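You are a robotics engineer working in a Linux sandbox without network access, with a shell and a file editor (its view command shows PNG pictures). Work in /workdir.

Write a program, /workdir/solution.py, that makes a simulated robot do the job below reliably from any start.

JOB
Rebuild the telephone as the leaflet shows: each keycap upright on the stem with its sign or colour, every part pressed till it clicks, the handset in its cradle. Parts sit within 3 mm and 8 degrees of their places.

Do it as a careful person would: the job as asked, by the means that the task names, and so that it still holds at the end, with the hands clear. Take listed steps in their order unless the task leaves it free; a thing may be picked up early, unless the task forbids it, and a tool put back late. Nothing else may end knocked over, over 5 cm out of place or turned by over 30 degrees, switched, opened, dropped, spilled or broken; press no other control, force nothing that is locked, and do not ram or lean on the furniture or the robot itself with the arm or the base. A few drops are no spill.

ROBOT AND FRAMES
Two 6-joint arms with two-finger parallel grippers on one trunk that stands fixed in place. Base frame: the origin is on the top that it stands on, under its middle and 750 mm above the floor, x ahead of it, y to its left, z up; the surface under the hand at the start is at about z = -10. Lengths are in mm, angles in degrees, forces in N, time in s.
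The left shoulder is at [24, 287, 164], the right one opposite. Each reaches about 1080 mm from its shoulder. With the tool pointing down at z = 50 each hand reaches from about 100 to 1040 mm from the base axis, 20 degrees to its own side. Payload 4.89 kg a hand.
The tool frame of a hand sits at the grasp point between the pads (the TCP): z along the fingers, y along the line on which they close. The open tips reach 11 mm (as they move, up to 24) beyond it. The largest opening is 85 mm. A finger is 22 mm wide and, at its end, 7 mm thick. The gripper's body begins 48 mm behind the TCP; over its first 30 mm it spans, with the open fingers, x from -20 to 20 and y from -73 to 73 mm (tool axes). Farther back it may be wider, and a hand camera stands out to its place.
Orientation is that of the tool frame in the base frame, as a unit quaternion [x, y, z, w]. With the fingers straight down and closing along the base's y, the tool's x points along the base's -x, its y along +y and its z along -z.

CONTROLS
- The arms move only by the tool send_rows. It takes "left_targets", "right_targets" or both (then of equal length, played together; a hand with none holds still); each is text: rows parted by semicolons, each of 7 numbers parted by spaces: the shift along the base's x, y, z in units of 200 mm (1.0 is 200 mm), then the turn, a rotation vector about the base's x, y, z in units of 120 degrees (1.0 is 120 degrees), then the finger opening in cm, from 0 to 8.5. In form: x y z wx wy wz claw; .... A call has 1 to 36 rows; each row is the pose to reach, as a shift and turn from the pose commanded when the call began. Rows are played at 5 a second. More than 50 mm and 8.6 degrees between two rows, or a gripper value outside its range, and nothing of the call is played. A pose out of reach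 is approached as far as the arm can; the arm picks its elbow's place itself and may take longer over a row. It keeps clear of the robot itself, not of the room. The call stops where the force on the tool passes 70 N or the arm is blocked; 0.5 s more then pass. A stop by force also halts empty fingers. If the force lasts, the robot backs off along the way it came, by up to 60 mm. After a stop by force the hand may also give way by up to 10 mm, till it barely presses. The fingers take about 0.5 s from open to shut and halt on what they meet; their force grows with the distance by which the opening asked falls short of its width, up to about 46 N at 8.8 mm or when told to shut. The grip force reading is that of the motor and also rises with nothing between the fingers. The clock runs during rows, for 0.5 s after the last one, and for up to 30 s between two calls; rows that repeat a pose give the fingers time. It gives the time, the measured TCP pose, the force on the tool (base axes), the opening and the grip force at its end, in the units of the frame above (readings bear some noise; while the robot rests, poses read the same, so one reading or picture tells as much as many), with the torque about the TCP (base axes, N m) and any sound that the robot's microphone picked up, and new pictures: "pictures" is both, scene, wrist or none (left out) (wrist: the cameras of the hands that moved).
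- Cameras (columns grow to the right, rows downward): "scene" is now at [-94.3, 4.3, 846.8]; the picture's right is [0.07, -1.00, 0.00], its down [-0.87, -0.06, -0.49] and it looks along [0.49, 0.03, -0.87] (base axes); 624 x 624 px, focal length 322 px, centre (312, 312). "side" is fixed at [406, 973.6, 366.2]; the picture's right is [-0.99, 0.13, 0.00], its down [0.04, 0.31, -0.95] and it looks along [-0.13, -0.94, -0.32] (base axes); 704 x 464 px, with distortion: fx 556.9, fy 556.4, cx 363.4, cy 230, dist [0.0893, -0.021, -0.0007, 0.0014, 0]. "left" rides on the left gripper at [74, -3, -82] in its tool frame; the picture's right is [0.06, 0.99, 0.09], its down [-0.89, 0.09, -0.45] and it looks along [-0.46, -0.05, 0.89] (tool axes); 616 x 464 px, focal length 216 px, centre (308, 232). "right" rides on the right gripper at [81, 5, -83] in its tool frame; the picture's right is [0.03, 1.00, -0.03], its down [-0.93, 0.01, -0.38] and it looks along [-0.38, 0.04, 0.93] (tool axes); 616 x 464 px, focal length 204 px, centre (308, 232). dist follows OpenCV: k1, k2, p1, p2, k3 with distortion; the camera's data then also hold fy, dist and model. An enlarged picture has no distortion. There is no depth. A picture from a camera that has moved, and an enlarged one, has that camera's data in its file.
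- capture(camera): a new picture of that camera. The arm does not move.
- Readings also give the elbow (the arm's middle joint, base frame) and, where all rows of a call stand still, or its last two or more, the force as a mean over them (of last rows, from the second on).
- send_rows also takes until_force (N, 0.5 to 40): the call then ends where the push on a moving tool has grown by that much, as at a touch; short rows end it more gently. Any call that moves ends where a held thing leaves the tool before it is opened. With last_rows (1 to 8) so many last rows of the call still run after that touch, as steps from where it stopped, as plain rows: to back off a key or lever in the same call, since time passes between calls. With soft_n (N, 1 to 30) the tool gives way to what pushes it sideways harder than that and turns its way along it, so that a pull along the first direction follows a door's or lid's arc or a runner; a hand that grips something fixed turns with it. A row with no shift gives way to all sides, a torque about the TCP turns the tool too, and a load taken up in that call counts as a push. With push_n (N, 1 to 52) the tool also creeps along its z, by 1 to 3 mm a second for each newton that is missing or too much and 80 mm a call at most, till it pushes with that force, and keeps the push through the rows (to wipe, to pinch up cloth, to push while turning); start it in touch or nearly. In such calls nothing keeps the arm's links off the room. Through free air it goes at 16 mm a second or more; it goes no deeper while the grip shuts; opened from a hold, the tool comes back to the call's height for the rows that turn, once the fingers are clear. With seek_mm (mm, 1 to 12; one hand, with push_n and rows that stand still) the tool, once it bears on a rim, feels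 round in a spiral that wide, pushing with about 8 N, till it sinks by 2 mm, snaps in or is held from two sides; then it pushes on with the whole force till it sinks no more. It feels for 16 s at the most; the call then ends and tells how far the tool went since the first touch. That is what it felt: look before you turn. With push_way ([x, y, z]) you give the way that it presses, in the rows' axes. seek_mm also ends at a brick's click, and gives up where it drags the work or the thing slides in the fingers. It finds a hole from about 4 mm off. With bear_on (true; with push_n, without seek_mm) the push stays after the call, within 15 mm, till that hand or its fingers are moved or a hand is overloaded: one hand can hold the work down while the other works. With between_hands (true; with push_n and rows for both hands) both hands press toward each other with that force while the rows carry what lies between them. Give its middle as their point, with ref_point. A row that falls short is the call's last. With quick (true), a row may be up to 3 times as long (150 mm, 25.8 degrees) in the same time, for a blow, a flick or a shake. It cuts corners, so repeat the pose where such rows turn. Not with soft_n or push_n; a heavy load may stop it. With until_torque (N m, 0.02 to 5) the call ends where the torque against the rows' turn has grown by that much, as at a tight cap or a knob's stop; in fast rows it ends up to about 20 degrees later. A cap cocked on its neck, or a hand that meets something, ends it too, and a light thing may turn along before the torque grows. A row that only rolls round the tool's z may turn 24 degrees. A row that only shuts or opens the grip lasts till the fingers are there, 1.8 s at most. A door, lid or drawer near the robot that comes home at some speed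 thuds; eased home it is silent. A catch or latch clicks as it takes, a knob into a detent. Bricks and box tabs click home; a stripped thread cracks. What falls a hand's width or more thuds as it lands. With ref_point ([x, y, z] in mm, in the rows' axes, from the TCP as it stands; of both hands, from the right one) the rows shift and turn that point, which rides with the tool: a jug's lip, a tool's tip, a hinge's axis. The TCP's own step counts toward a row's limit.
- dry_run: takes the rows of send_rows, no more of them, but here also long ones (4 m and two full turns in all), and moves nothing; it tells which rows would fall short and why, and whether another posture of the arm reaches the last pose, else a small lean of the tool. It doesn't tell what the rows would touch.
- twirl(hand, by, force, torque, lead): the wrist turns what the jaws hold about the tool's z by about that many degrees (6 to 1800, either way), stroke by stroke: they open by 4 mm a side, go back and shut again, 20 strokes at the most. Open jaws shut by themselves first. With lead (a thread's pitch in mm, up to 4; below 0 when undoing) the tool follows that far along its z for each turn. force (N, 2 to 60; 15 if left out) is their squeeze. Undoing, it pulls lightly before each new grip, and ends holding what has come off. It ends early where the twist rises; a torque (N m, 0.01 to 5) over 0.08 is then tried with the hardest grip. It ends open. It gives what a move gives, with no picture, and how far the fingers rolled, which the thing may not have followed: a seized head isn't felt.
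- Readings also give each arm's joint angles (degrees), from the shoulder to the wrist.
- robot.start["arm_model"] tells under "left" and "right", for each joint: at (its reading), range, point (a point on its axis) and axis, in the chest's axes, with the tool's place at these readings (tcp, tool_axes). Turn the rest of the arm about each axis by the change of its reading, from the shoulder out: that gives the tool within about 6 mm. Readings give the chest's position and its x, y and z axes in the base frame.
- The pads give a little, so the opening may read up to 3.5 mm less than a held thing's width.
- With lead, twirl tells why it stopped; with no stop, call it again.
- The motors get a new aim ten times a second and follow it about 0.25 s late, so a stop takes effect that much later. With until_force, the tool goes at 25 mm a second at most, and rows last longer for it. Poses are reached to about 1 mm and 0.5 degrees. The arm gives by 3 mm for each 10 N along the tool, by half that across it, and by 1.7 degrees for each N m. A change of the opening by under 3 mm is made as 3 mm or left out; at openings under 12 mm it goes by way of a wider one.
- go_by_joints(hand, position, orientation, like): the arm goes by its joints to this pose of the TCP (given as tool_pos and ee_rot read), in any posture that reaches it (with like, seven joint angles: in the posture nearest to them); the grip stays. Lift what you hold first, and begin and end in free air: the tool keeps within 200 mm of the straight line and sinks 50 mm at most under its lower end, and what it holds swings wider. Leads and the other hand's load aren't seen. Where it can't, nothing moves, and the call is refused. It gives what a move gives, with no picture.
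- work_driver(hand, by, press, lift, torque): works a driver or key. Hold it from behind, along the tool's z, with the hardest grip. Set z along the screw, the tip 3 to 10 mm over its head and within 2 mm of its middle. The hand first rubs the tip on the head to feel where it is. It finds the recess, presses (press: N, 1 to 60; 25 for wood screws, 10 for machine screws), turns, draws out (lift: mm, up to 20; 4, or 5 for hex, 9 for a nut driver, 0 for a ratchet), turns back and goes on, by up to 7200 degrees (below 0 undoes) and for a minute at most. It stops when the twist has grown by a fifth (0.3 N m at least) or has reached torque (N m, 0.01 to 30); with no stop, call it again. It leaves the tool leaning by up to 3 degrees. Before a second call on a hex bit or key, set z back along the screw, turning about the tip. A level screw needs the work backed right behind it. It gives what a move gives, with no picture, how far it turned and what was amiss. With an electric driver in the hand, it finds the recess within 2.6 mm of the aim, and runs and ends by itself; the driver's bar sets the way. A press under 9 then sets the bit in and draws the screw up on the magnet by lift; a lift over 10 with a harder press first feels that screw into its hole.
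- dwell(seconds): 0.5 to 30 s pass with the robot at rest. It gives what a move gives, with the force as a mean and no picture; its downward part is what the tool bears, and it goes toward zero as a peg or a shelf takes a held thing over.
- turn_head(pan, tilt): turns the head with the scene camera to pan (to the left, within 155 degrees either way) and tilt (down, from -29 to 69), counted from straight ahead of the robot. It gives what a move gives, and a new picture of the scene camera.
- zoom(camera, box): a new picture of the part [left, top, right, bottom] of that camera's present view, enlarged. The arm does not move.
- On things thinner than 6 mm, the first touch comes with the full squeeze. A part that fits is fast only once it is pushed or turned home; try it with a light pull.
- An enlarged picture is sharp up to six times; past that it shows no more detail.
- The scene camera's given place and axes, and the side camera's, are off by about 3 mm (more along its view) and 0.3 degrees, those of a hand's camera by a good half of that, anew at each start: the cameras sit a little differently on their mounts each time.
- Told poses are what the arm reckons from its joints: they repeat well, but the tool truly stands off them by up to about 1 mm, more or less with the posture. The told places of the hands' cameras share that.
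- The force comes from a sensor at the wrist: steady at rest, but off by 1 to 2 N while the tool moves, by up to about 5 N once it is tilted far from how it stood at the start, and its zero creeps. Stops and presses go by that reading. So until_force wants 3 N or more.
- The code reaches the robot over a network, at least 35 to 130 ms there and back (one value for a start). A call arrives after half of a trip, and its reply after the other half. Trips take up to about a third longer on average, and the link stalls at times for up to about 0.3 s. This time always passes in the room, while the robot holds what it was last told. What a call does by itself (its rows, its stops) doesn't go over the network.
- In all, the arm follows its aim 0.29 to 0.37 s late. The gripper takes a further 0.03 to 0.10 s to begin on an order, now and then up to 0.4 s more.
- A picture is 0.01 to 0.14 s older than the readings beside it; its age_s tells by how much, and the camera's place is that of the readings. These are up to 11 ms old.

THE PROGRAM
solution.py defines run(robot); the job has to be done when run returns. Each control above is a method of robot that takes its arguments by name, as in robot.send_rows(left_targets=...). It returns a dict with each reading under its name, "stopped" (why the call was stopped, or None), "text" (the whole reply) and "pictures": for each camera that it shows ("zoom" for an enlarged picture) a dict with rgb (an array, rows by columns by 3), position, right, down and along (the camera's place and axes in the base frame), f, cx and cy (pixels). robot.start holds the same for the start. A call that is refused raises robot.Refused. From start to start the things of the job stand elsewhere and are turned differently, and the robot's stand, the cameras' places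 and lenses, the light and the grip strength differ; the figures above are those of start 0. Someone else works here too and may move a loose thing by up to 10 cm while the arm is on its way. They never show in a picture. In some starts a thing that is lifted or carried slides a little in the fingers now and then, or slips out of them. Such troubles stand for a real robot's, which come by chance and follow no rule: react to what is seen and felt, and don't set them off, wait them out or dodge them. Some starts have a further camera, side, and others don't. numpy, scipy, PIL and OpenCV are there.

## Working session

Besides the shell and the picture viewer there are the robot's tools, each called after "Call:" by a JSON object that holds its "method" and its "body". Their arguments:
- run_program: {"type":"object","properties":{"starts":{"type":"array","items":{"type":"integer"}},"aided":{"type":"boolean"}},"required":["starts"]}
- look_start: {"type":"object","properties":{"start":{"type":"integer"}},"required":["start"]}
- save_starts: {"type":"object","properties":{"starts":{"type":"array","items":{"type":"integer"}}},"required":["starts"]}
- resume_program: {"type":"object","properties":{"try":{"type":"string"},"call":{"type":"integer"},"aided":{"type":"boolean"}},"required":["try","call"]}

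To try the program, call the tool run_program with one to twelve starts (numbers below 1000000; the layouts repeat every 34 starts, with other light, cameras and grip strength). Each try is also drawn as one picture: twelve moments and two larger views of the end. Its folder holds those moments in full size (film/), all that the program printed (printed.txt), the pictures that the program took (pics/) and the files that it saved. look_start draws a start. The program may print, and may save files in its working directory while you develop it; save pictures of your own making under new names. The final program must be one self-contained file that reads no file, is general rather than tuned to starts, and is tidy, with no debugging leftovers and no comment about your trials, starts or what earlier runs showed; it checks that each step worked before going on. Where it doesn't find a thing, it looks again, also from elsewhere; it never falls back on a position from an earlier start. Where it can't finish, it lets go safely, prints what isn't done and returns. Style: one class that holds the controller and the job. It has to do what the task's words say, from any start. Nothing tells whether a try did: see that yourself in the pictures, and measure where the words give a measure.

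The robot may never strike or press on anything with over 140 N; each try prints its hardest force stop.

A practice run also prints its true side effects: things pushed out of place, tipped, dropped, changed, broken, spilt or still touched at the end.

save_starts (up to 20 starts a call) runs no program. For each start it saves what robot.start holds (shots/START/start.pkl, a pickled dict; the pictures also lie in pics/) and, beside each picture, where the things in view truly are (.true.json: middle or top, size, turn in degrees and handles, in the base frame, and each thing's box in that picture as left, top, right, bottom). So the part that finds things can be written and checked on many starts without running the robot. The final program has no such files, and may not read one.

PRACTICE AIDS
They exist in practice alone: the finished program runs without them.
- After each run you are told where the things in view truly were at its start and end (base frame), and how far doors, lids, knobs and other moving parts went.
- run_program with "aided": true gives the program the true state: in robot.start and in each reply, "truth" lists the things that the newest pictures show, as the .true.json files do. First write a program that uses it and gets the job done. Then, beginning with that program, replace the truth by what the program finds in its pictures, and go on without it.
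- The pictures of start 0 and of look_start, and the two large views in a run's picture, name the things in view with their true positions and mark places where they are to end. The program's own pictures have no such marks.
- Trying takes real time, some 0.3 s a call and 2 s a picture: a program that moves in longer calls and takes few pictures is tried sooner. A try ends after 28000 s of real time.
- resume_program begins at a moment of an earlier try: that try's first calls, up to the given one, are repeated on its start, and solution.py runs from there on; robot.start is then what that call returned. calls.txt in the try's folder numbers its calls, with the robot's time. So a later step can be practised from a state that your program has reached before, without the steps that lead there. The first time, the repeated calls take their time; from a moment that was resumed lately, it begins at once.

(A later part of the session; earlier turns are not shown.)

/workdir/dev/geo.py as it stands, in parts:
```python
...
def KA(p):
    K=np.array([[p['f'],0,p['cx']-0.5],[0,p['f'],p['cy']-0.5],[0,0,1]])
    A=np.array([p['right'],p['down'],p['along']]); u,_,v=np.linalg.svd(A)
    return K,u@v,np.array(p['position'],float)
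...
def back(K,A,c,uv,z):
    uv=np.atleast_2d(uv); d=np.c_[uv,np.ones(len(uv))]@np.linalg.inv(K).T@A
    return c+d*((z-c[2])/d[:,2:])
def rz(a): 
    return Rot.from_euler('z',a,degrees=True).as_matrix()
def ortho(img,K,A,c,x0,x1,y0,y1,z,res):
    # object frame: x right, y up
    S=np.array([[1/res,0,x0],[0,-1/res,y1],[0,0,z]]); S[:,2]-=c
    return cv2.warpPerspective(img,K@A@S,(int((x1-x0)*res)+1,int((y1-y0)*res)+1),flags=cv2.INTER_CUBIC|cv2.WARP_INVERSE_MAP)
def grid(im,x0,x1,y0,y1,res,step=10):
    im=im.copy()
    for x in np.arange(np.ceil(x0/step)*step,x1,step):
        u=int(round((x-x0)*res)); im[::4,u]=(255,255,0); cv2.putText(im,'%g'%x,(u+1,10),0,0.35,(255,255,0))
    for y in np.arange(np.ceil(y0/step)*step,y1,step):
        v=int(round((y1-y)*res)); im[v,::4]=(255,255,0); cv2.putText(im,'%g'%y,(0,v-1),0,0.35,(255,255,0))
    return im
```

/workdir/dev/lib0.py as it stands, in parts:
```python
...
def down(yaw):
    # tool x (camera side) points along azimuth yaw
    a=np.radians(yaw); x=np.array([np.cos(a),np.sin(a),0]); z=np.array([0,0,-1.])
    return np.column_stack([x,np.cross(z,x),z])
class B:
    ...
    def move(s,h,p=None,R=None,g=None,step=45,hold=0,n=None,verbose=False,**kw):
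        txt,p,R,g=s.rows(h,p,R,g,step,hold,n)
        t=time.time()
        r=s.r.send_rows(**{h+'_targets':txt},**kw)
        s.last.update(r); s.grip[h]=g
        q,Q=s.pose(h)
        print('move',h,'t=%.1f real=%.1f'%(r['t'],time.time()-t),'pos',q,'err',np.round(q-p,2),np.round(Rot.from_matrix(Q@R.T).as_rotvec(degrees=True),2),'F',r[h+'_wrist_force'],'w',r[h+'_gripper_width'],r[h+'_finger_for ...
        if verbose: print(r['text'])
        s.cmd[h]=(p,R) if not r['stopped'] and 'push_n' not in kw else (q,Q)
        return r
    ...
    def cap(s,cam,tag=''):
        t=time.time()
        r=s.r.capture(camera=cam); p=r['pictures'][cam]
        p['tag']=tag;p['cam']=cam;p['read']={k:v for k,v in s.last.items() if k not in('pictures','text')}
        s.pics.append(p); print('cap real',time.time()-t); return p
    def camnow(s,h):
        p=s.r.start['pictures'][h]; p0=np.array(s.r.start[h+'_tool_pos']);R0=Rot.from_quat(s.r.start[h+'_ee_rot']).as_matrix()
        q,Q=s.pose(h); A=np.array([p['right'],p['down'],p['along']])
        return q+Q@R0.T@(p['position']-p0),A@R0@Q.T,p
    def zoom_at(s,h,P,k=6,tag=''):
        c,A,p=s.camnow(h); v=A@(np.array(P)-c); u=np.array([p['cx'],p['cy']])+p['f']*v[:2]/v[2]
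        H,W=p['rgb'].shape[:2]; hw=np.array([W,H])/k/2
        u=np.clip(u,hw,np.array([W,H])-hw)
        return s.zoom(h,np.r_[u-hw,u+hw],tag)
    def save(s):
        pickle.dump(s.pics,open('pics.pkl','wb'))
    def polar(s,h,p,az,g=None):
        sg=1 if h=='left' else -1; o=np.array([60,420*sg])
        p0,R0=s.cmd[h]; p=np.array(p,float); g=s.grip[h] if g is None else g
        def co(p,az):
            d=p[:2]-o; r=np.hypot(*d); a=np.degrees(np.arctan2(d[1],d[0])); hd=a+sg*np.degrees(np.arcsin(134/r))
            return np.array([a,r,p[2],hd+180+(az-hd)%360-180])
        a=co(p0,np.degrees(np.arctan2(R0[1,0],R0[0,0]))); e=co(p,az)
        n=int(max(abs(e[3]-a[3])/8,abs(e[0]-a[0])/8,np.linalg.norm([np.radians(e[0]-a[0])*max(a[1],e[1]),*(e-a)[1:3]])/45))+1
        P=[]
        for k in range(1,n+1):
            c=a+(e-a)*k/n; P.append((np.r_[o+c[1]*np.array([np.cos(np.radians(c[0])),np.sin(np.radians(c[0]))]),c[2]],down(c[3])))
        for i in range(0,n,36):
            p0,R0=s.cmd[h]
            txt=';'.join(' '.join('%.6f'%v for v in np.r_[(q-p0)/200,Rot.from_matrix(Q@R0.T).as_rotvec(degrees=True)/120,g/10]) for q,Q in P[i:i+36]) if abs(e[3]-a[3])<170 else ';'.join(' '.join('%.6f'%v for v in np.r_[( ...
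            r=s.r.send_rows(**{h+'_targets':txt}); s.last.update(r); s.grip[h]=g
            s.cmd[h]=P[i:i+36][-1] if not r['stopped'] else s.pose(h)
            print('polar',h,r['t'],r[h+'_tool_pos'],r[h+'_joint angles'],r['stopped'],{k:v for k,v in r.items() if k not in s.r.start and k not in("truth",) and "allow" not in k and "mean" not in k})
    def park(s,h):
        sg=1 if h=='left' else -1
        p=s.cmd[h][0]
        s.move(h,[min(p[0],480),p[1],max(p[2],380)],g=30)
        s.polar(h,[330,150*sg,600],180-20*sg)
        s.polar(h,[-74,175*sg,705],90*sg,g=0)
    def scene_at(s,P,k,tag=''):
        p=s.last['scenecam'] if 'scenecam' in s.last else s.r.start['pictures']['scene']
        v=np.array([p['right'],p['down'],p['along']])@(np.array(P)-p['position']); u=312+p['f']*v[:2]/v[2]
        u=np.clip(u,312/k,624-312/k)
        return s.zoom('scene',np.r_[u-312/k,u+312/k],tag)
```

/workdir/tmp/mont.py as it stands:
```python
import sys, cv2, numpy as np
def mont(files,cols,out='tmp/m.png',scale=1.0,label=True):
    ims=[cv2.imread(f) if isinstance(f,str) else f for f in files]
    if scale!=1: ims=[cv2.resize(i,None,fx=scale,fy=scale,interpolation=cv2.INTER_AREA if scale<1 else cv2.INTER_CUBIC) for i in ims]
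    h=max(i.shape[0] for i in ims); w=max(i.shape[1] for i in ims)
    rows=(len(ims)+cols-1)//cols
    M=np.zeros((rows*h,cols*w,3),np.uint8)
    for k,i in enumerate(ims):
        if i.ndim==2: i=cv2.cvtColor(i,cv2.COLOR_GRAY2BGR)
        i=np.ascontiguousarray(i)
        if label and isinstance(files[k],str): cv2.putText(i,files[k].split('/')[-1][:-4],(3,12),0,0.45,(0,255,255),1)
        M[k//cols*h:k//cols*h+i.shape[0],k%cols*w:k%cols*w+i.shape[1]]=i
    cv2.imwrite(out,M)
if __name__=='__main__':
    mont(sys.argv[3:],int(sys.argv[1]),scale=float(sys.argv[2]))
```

Call:
{"method": "run_program", "body": {"starts": [0], "aided": true}}

```text
start 0: the program ran to its end; ended at 84 s after 90 calls; force stops 0; side effects: none; picture: runs/007_start0/film.png
truly, at the start (base frame, mm): telephone base middle [316.0, 115.0, 10.0], turned -87.0 degrees; washed handset middle [453.0, 411.0, 7.0], turned -177.0 degrees; one keycap middle [259.0, 357.0, -3.0], turned 57.0 degrees; two keycap middle [171.0, 416.0, -3.0], turned -175.0 degrees; three keycap middle [411.0, -35.0, -3.0], turned -83.0 degrees; four keycap middle [196.0, 345.0, -3.0], turned 63.0 degrees; five keycap middle [179.0, 114.0, -3.0], turned -23.0 degrees; six keycap middle [467.0, -46.0, -3.0], turned -5.0 degrees; seven keycap middle [279.0, -202.0, -3.0], turned 145.0 degrees; eight keycap middle [138.0, 22.0, -3.0], turned -39.0 degrees; nine keycap middle [284.0, 315.0, -3.0], turned -89.0 degrees; star keycap middle [151.0, 288.0, -3.0], turned 52.0 degrees; zero keycap middle [267.0, -29.0, -3.0], turned -37.0 degrees; hash keycap middle [330.0, 447.0, -3.0], turned 140.0 degrees; help keycap middle [224.0, -44.0, -3.0], turned -146.0 degrees; reception keycap middle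 [96.0, 242.0, -3.0], turned -123.0 degrees
truly, at the end (base frame, mm): telephone base middle [316.0, 115.0, 10.0], turned -87.0 degrees; washed handset middle [453.0, 411.0, 7.0], turned -177.0 degrees; one keycap middle [259.0, 357.0, -3.0], turned 57.0 degrees; two keycap middle [171.0, 416.0, -3.0], turned -175.0 degrees; three keycap middle [411.0, -35.0, -3.0], turned -83.0 degrees; four keycap middle [196.0, 345.0, -3.0], turned 63.0 degrees; five keycap middle [179.0, 114.0, -3.0], turned -23.0 degrees; six keycap middle [467.0, -46.0, -3.0], turned -5.0 degrees; seven keycap middle [279.0, -202.0, -3.0], turned 145.0 degrees; eight keycap middle [138.0, 22.0, -3.0], turned -39.0 degrees; nine keycap middle [284.0, 315.0, -3.0], turned -89.0 degrees; star keycap middle [151.0, 288.0, -3.0], turned 52.0 degrees; zero keycap middle [267.0, -29.0, -3.0], turned -37.0 degrees; hash keycap middle [330.0, 447.0, -3.0], turned 140.0 degrees; help keycap middle [224.0, -44.0, -3.0], turned -146.0 degrees; reception keycap middle [96.0, 242.0, -3.0], turned -123.0 degrees
```

```bash
cd /workdir && python tmp/mont.py 8 0.4 runs/007_start0/pics/*zoom.png
```

```text
(no output)
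```

View /workdir/tmp/m.png

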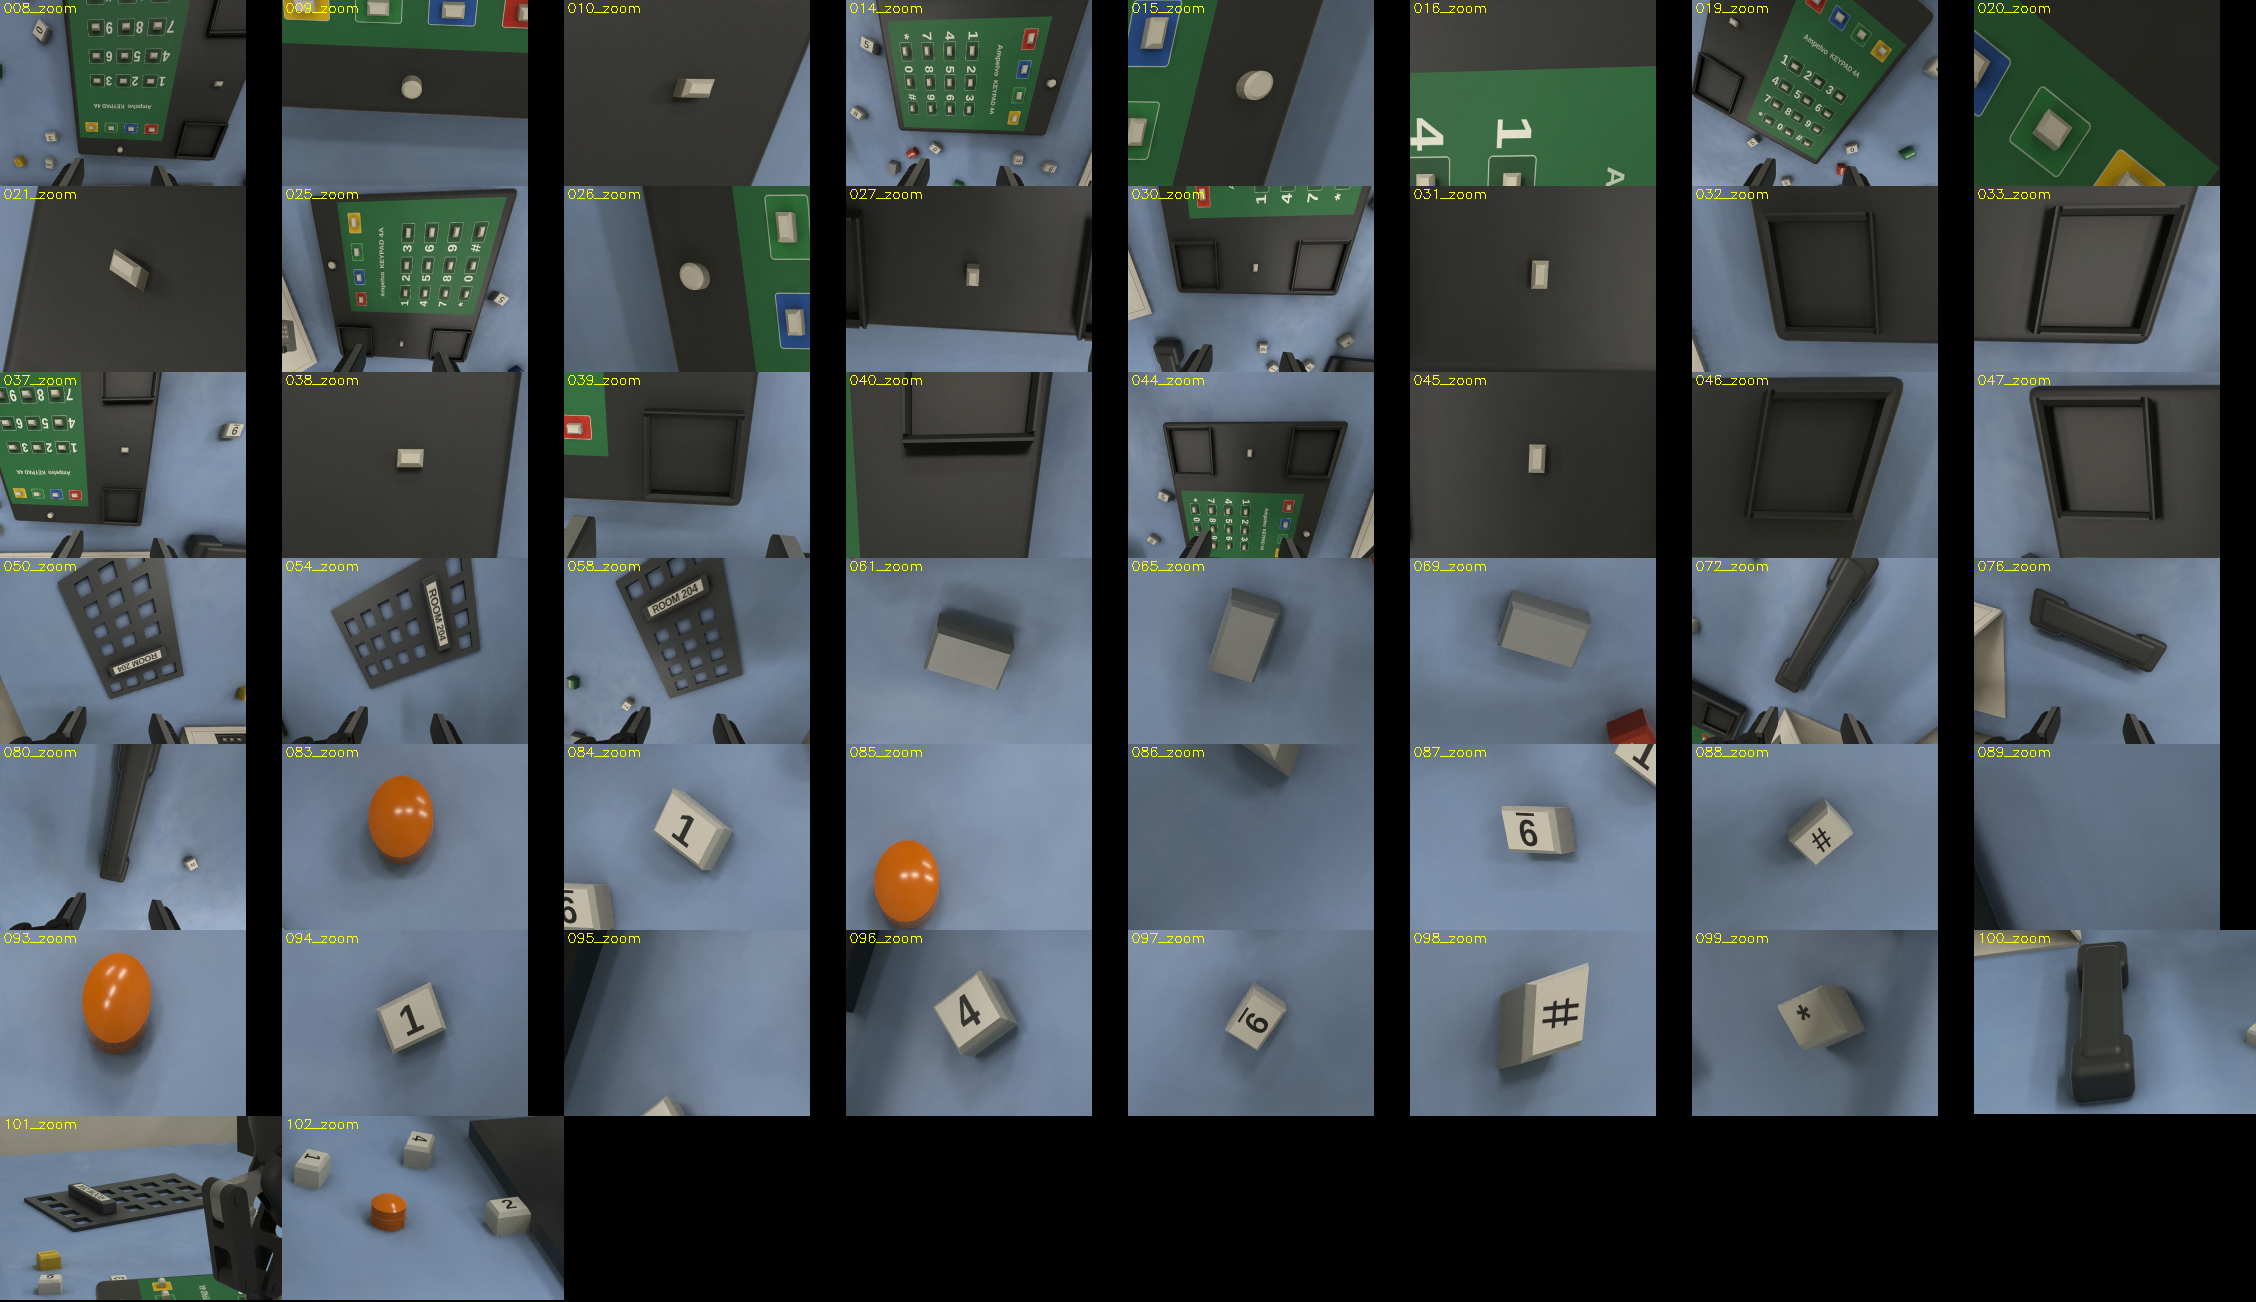

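```bash
cd /workdir && cat >> dev/geo.py <<'EOF'
def cal0(p):
    K,A,c=KA(p)
    return K,Rot.from_rotvec(np.radians([0.103,0.014,0.136])).as_matrix()@A,c+A.T@[-1.489,1.499,-0.169]
def oview(p,o,yaw,box,z,res,step=10,gain=1,cal=cal0):
    K,A,c=cal(p); R=rz(yaw) if np.isscalar(yaw) else yaw
    im=cv2.convertScaleAbs(ortho(p['rgb'],K,A@R,(c-o)@R,*box,z,res),alpha=gain)
    return grid(im,*box,res,step)[...,::-1] if step else im
EOF
cat > tmp/a.py <<'EOF'
import sys; sys.path.insert(0,'dev'); sys.path.insert(0,'tmp')
from geo import *
from mont import mont
P=pickle.load(open('runs/007_start0/pics.pkl','rb')); T=lambda t:[p for p in P if p['tag']==t]
o=np.array([316.276,78.112,23.049]); yaw=-87.164
ims=[oview(T('hookstem')[i],o,yaw,(-120,-100,-8,12),5,20,2) for i in (0,3,4,5,6)]
ims+=[oview(T('shaft')[i],o,yaw,(-10,10,83,103),7,20,2) for i in (0,1,3)]
ims+=[oview(T('pocket')[i],o,yaw,(-146,-78,44,112),7,5.9,10,2.5) for i in (0,2,4)]
ims+=[oview(T('pocket')[i],o,yaw,(-146,-78,-108,-40),7,5.9,10,2.5) for i in (1,5)]
ims+=[oview(T('pocket')[i],o,yaw,(-146,-78,-108,-40),0,5.9,10,2.5) for i in (1,5)]
mont(ims,5)
EOF
python tmp/a.py
```

```text
(no output)
```

View /workdir/tmp/m.png

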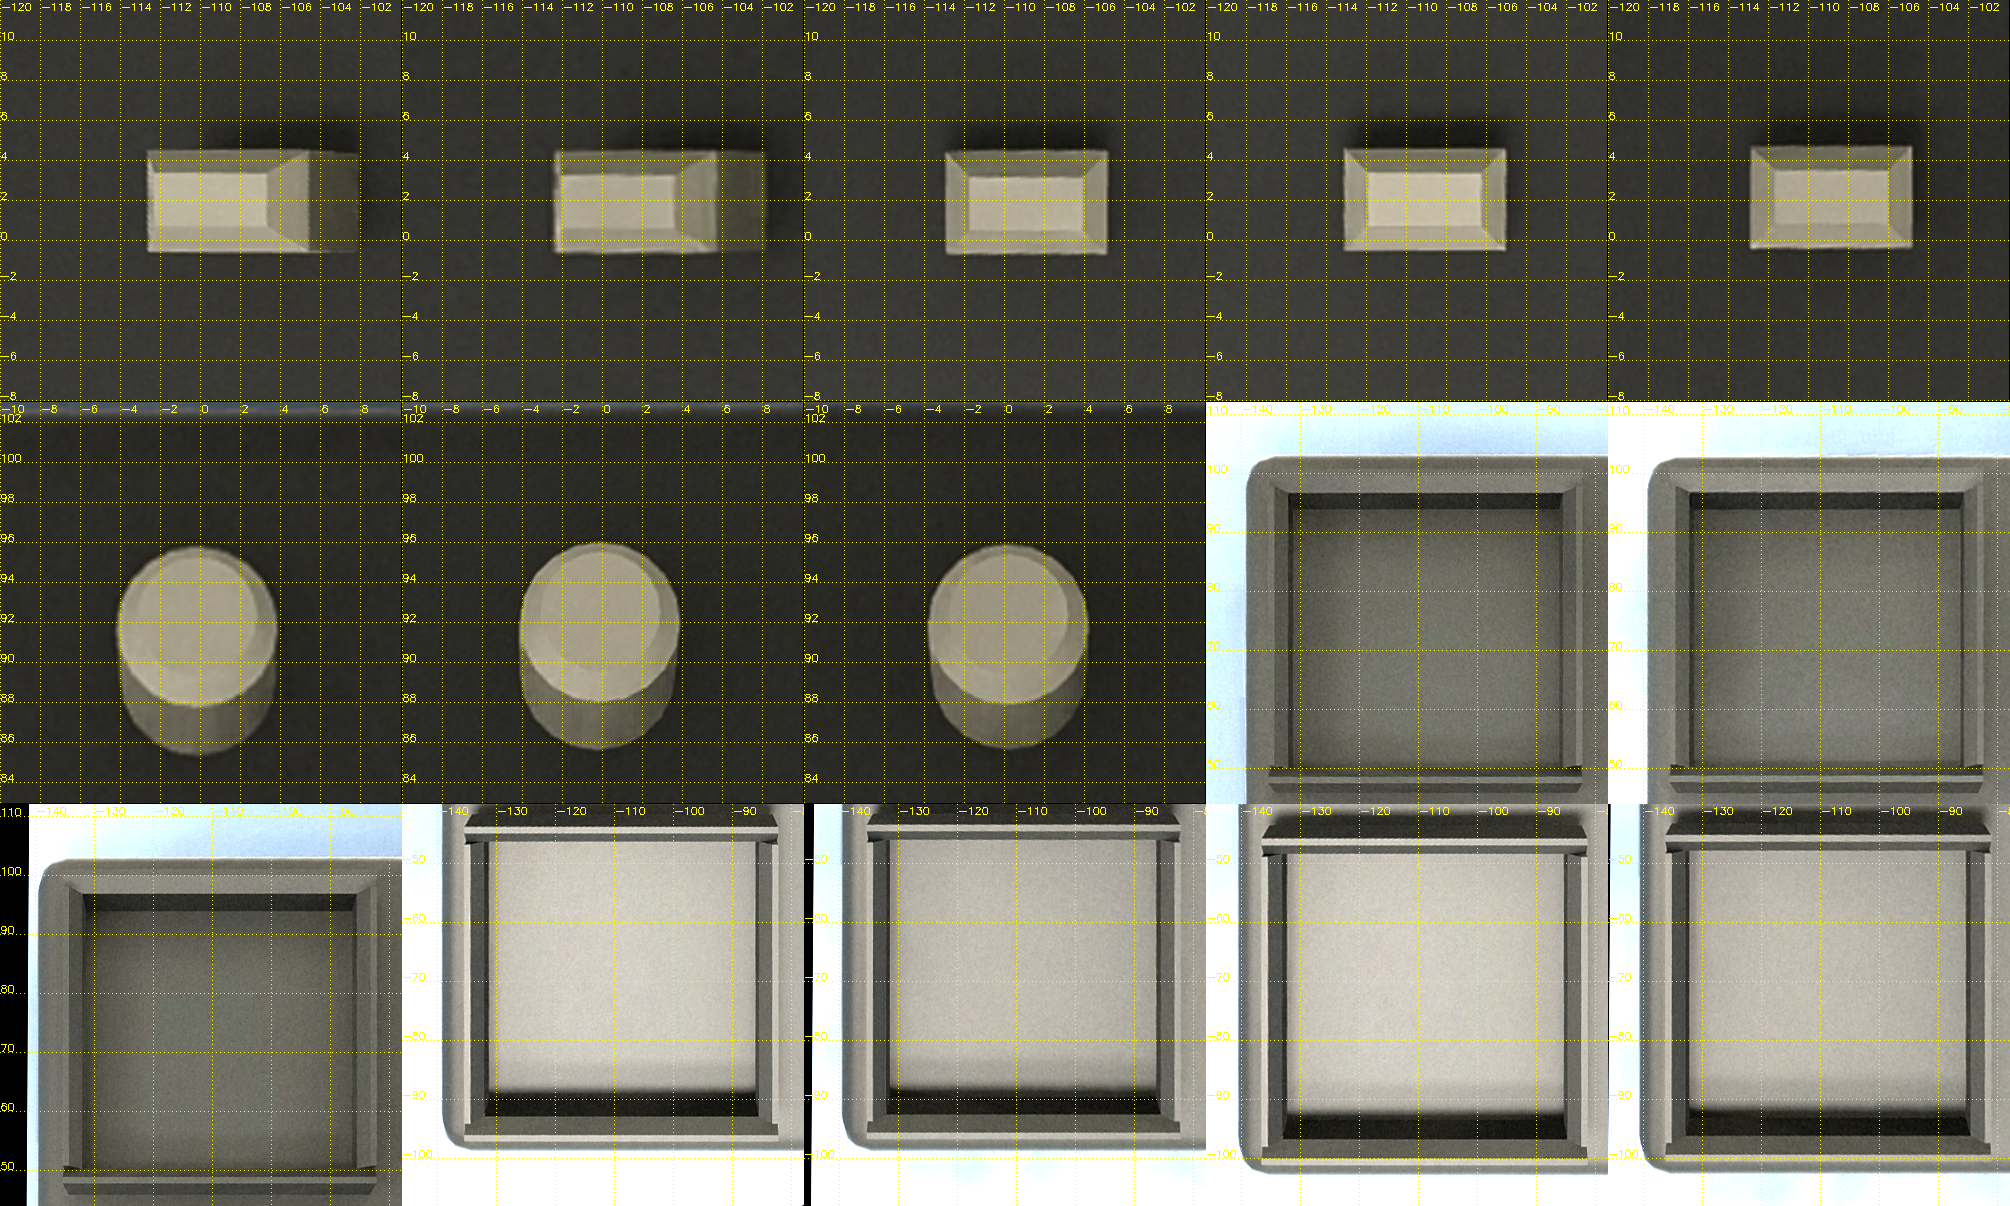

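```bash
cd /workdir && cat > tmp/a.py <<'EOF'
import sys; sys.path.insert(0,'dev'); sys.path.insert(0,'tmp')
from geo import *
from mont import mont
P=pickle.load(open('runs/007_start0/pics.pkl','rb')); T=lambda t:[p for p in P if p['tag']==t]
# label centre and height from several views
rays=[]
for p in T('plate'):
    im=p['rgb'].astype(float); m=((im[...,0]>im[...,2])&(im[...,0]>110)).astype(np.uint8)
    m=cv2.morphologyEx(m,cv2.MORPH_CLOSE,np.ones((9,9))); c=max(cv2.findContours(m,0,1)[0],key=cv2.contourArea)[:,0]
    for z in (2,4,6,8): print(z,np.round(np.hstack(cv2.minAreaRect(back(*cal0(p),c,z)[:,:2].astype(np.float32))),2))
for p in T('knob'):
    im=p['rgb'].astype(float); m=(im[...,0]>im[...,2]*1.5).astype(np.uint8); c=max(cv2.findContours(m,0,1)[0],key=cv2.contourArea)[:,0]
    print('knob',np.round(np.hstack(cv2.minAreaRect(back(*cal0(p),c,3)[:,:2].astype(np.float32))),2))
for p in T('hook'):
    im=cv2.blur(p['rgb'].astype(float),(3,3)); m=(im[...,0]*1.25>im[...,2]).astype(np.uint8); c=max(cv2.findContours(m,0,1)[0],key=cv2.contourArea)[:,0]
    print('hook',np.round(np.hstack(cv2.minAreaRect(back(*cal0(p),c,-3)[:,:2].astype(np.float32))),2))
EOF
python tmp/a.py
```

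```text
2 [ 552.98 -124.8    38.57  101.09    8.57]
4 [ 551.34 -126.65   38.16  100.03    8.57]
6 [ 549.69 -128.5    37.76   98.97    8.57]
8 [ 548.05 -130.36   37.35   97.9     8.57]
2 [ 436.38 -277.49   10.63   68.37   25.47]
4 [ 435.96 -277.67   10.51   67.65   25.47]
6 [ 435.54 -277.86   10.4    66.93   25.47]
8 [ 435.11 -278.04   10.29   66.21   25.47]
2 [ 435.99 -277.55   10.54   68.24   25.48]
4 [ 435.65 -277.73   10.43   67.52   25.48]
6 [ 435.3  -277.91   10.32   66.81   25.48]
8 [ 434.96 -278.09   10.21   66.09   25.48]
knob [230.27 404.24  19.18  18.    41.45]
knob [230.85 402.87  17.9   20.05  56.18]
hook [183.27 -82.41  28.25  23.38  76.68]
hook [183.05 -82.25  31.29  17.68  76.99]
hook [182.65 -81.34  27.47  20.88  77.12]
```

```bash
cd /workdir && cat > tmp/a.py <<'EOF'
import sys; sys.path.insert(0,'dev'); sys.path.insert(0,'tmp')
from geo import *
from mont import mont
P=pickle.load(open('runs/007_start0/pics.pkl','rb')); T=lambda t:[p for p in P if p['tag']==t]
o=np.array([435.4,-277.9,-9]); yaw=25.47-90; o=o-rz(yaw)@[0,30,0]
ims=[oview(T('plate')[i],o,yaw,(-68,68,-102,85),z,4.5,10,1.3) for i,z in ((0,3),(1,3),(2,3))]
a=np.hstack(ims)
ims=[oview(T('plate')[i],o,yaw,(-48,48,12,48),z,6.38,5,1.5) for i,z in ((0,15),(1,15))]
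S=pickle.load(open('runs/006_start0/pics.pkl','rb'))
ims+=[oview(T('side')[1],o+[0,0,-1],rz(yaw)@np.array([[0,1,0],[0,0,1],[1,0,0.]]).T,(-10,86,-8,28),-40,6.38,5,1.5,KA)]
b=np.hstack(ims)
o=np.array([182.9,-82,-9])
c=[oview(p,o,77,(-15,15,-15,15),z,15.3,2,1.3) for p,z in zip(T('hook')+T('hook')[:1],(13,13,13,0))]
c=np.hstack(c)
w=min(a.shape[1],b.shape[1],c.shape[1])
cv2.imwrite('tmp/m.png',np.vstack([a[:,:w],b[:,:w],c[:,:w]]))
o=np.array([453,411,-9.])
a=np.hstack([oview(p,o,3,(-35,35,-105,105),z,4,10,1.8) for p,z in zip(T('handset')+T('handset')[1:2],(22,22,22,34))])
b=cv2.convertScaleAbs(cv2.resize(T('side')[0]['rgb'][:,180:430,::-1],(453,841)),alpha=1.6)
V=np.array([[-1,0,0],[0,0,1],[0,1,0.]]).T
c=[oview(T('side')[2],np.array([230.5,403,-10]),rz(-17)@V,(-14,14,-10,18),0,15,2,1.3,KA),oview(T('knob')[1],np.array([230.8,403.4,-9]),0,(-14,14,-14,14),12,15,2)]
cv2.imwrite('tmp/m2.png',np.hstack([a,b,np.vstack(c)[:841]]))
EOF
python tmp/a.py
```

```text
(no output)
```

View /workdir/tmp/m.png

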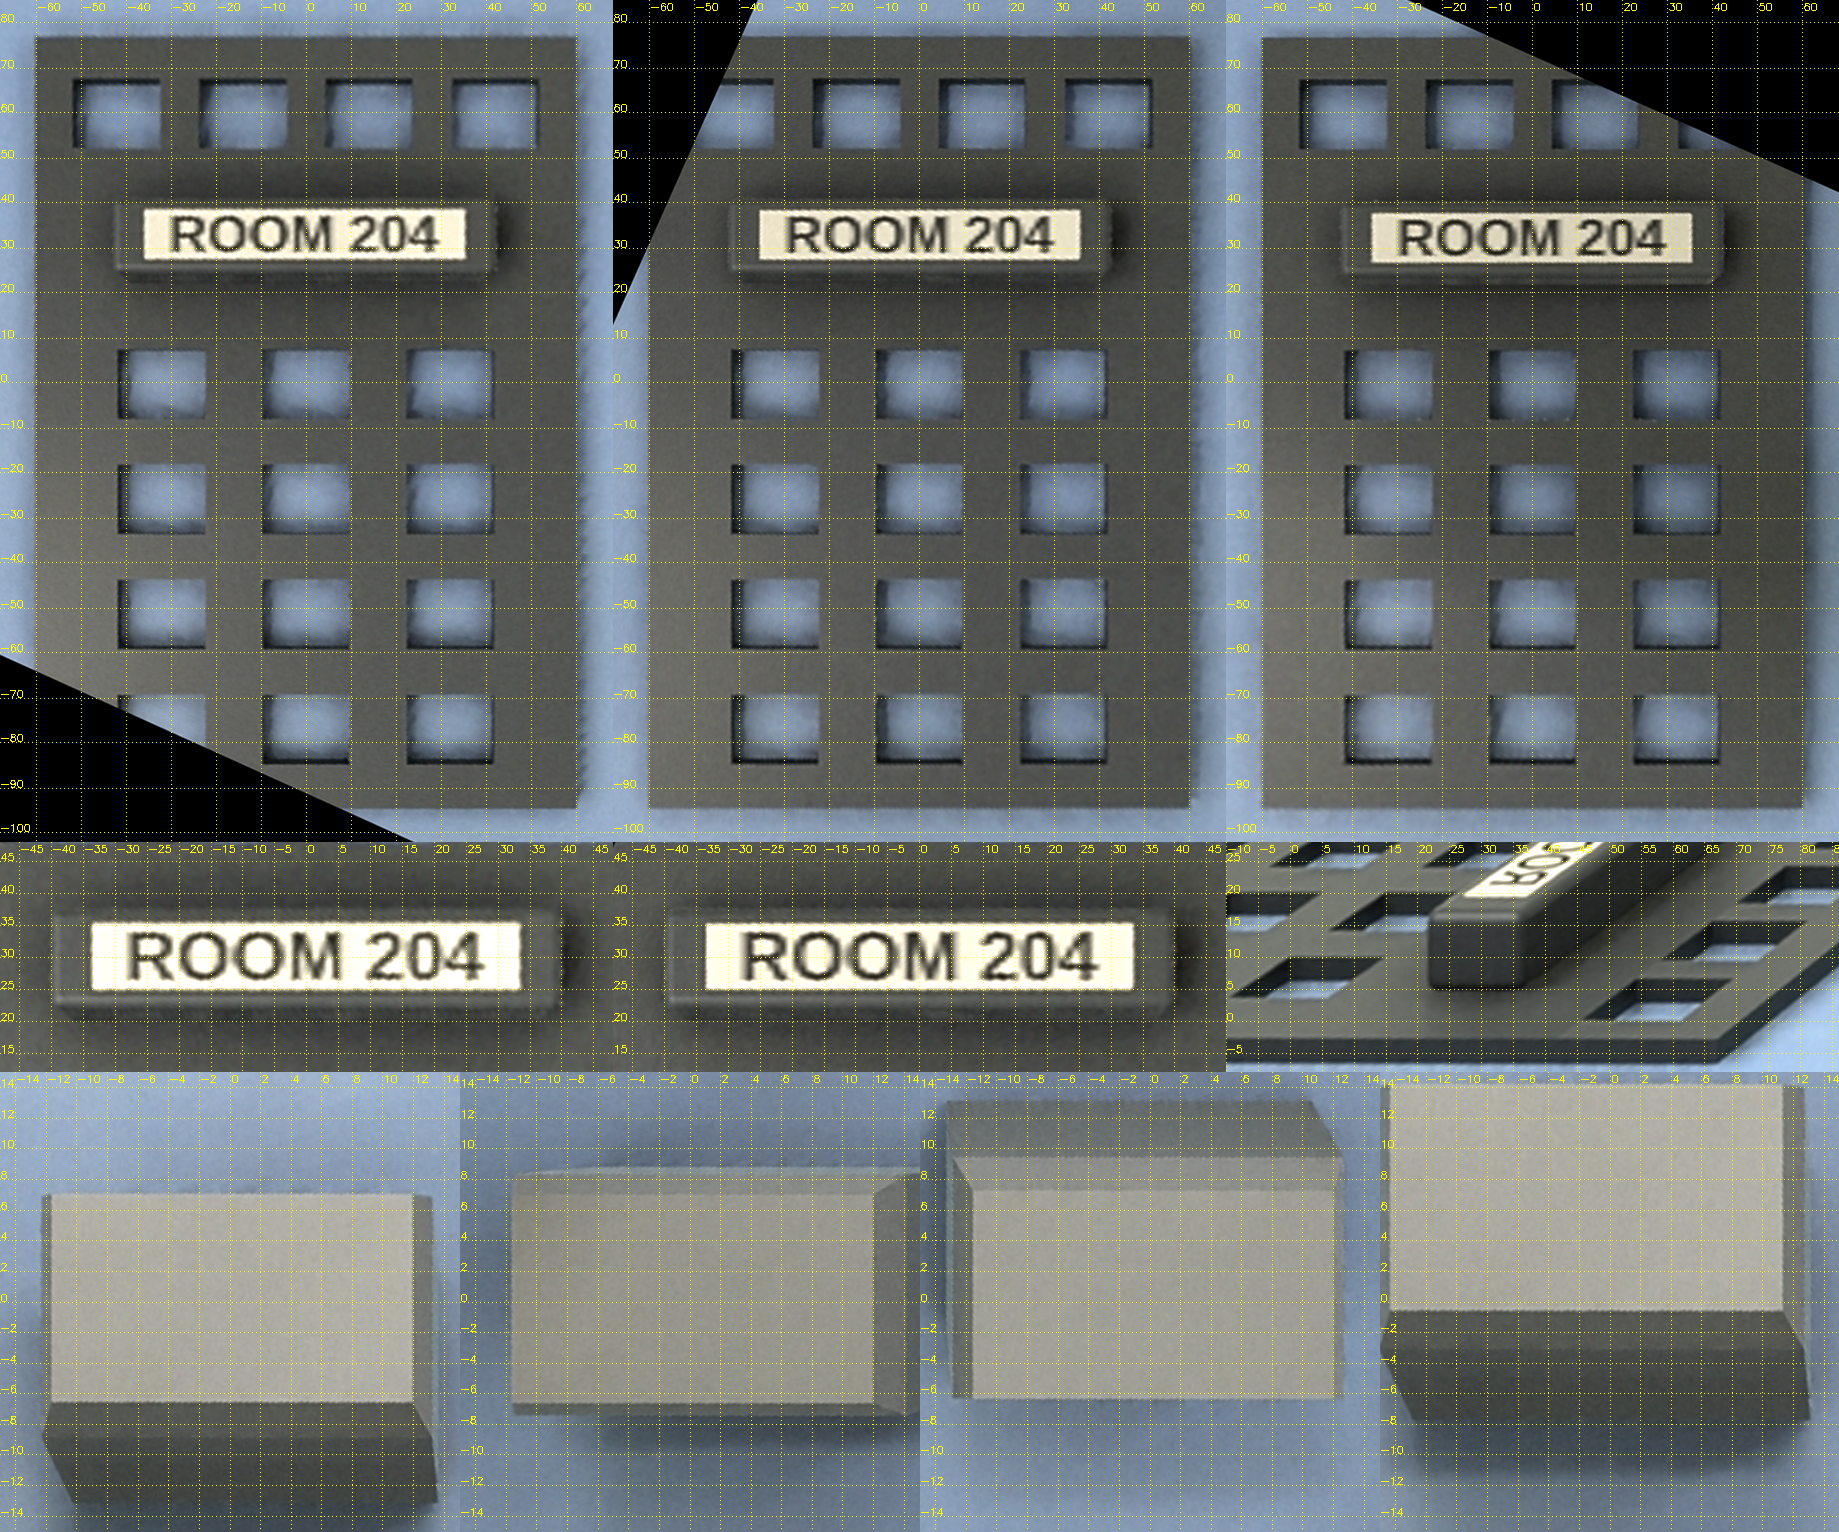

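View /workdir/tmp/m2.png

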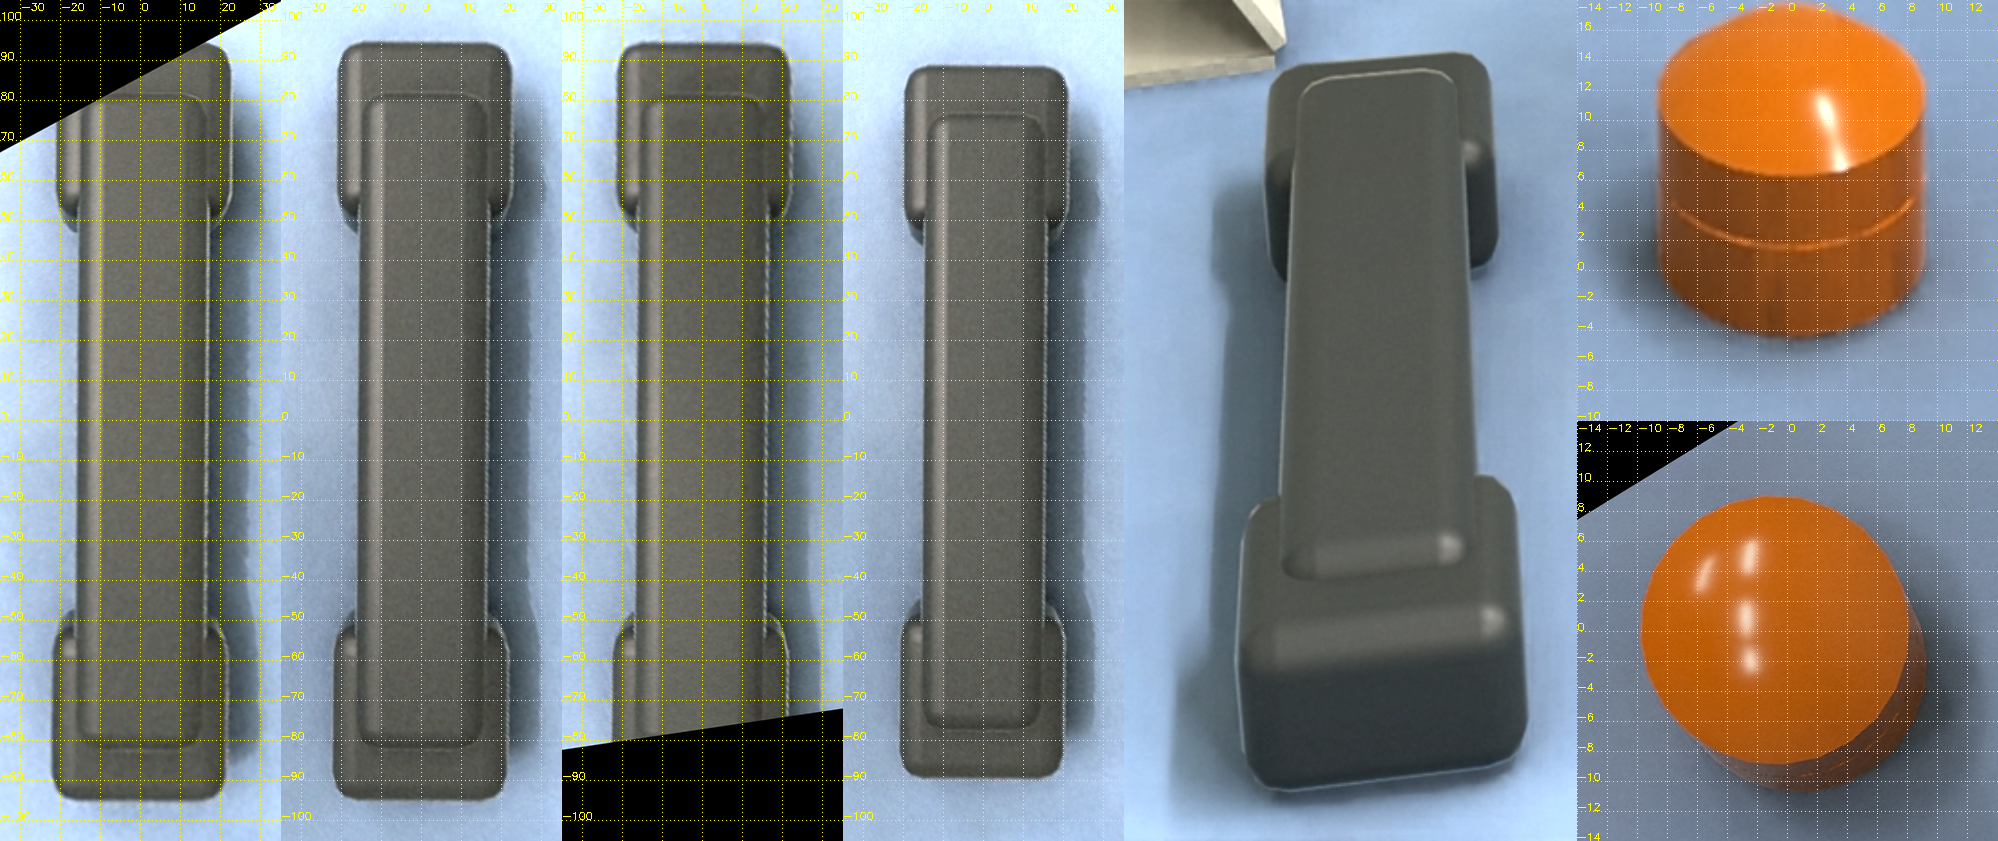

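```bash
cd /workdir
cat > dev/e6.py <<'EOF'
def run(robot):
    b=B(robot)
    b.park('left'); b.park('right')
    r=robot.turn_head(pan=0,tilt=66); b.last['scenecam']=r['pictures']['scene']
    b.cap('scene','full')
    for x in (90,290,490):
        for y in (620,370,125,-125,-370,-620):
            b.scene_at([x,y,0],6,'tile')
    T={t['name'].split()[0]:t for t in robot.start['truth']}
    c=np.array(T['telephone']['centre'])
    b.scene_at([620,c[1],130],4.5,'leaflet')
    c=c+Rot.from_euler('z',T['telephone']['yaw'],degrees=True).apply([37,-10,12])
    h='left' if c[1]<0 else 'right'; sg=1 if h=='left' else -1
    b.polar(h,[330,150*sg,600],180-20*sg,g=34)
    for az in (180-100*sg,180,180+60*sg):
        b.polar(h,np.r_[c[:2],150]-down(az)[:,0]*50,az); b.move(h,hold=1)
        b.cap(h,'wide'); b.zoom_at(h,c,1.6,'base')
        for n,t in T.items():
            if n in('telephone','washed'): continue
            cc,A,p=b.camnow(h); v=A@(np.array(t['centre'])-cc); u=p['f']*v[:2]/v[2]
            if abs(u[0])<280 and -215<u[1]<10: b.zoom_at(h,t['centre'],6,'key '+n)
    pickle.dump(robot.start['truth'],open('truth.pkl','wb'))
    b.save()
EOF
cat dev/lib0.py dev/e6.py | sed "s/^        print('move'/        if r['stopped']: print('move'/; s/^            print('polar'/            if r['stopped']: print('polar'/; s/print('cap real',time.time()-t); //" > solution.py
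```

```text
(no output)
```

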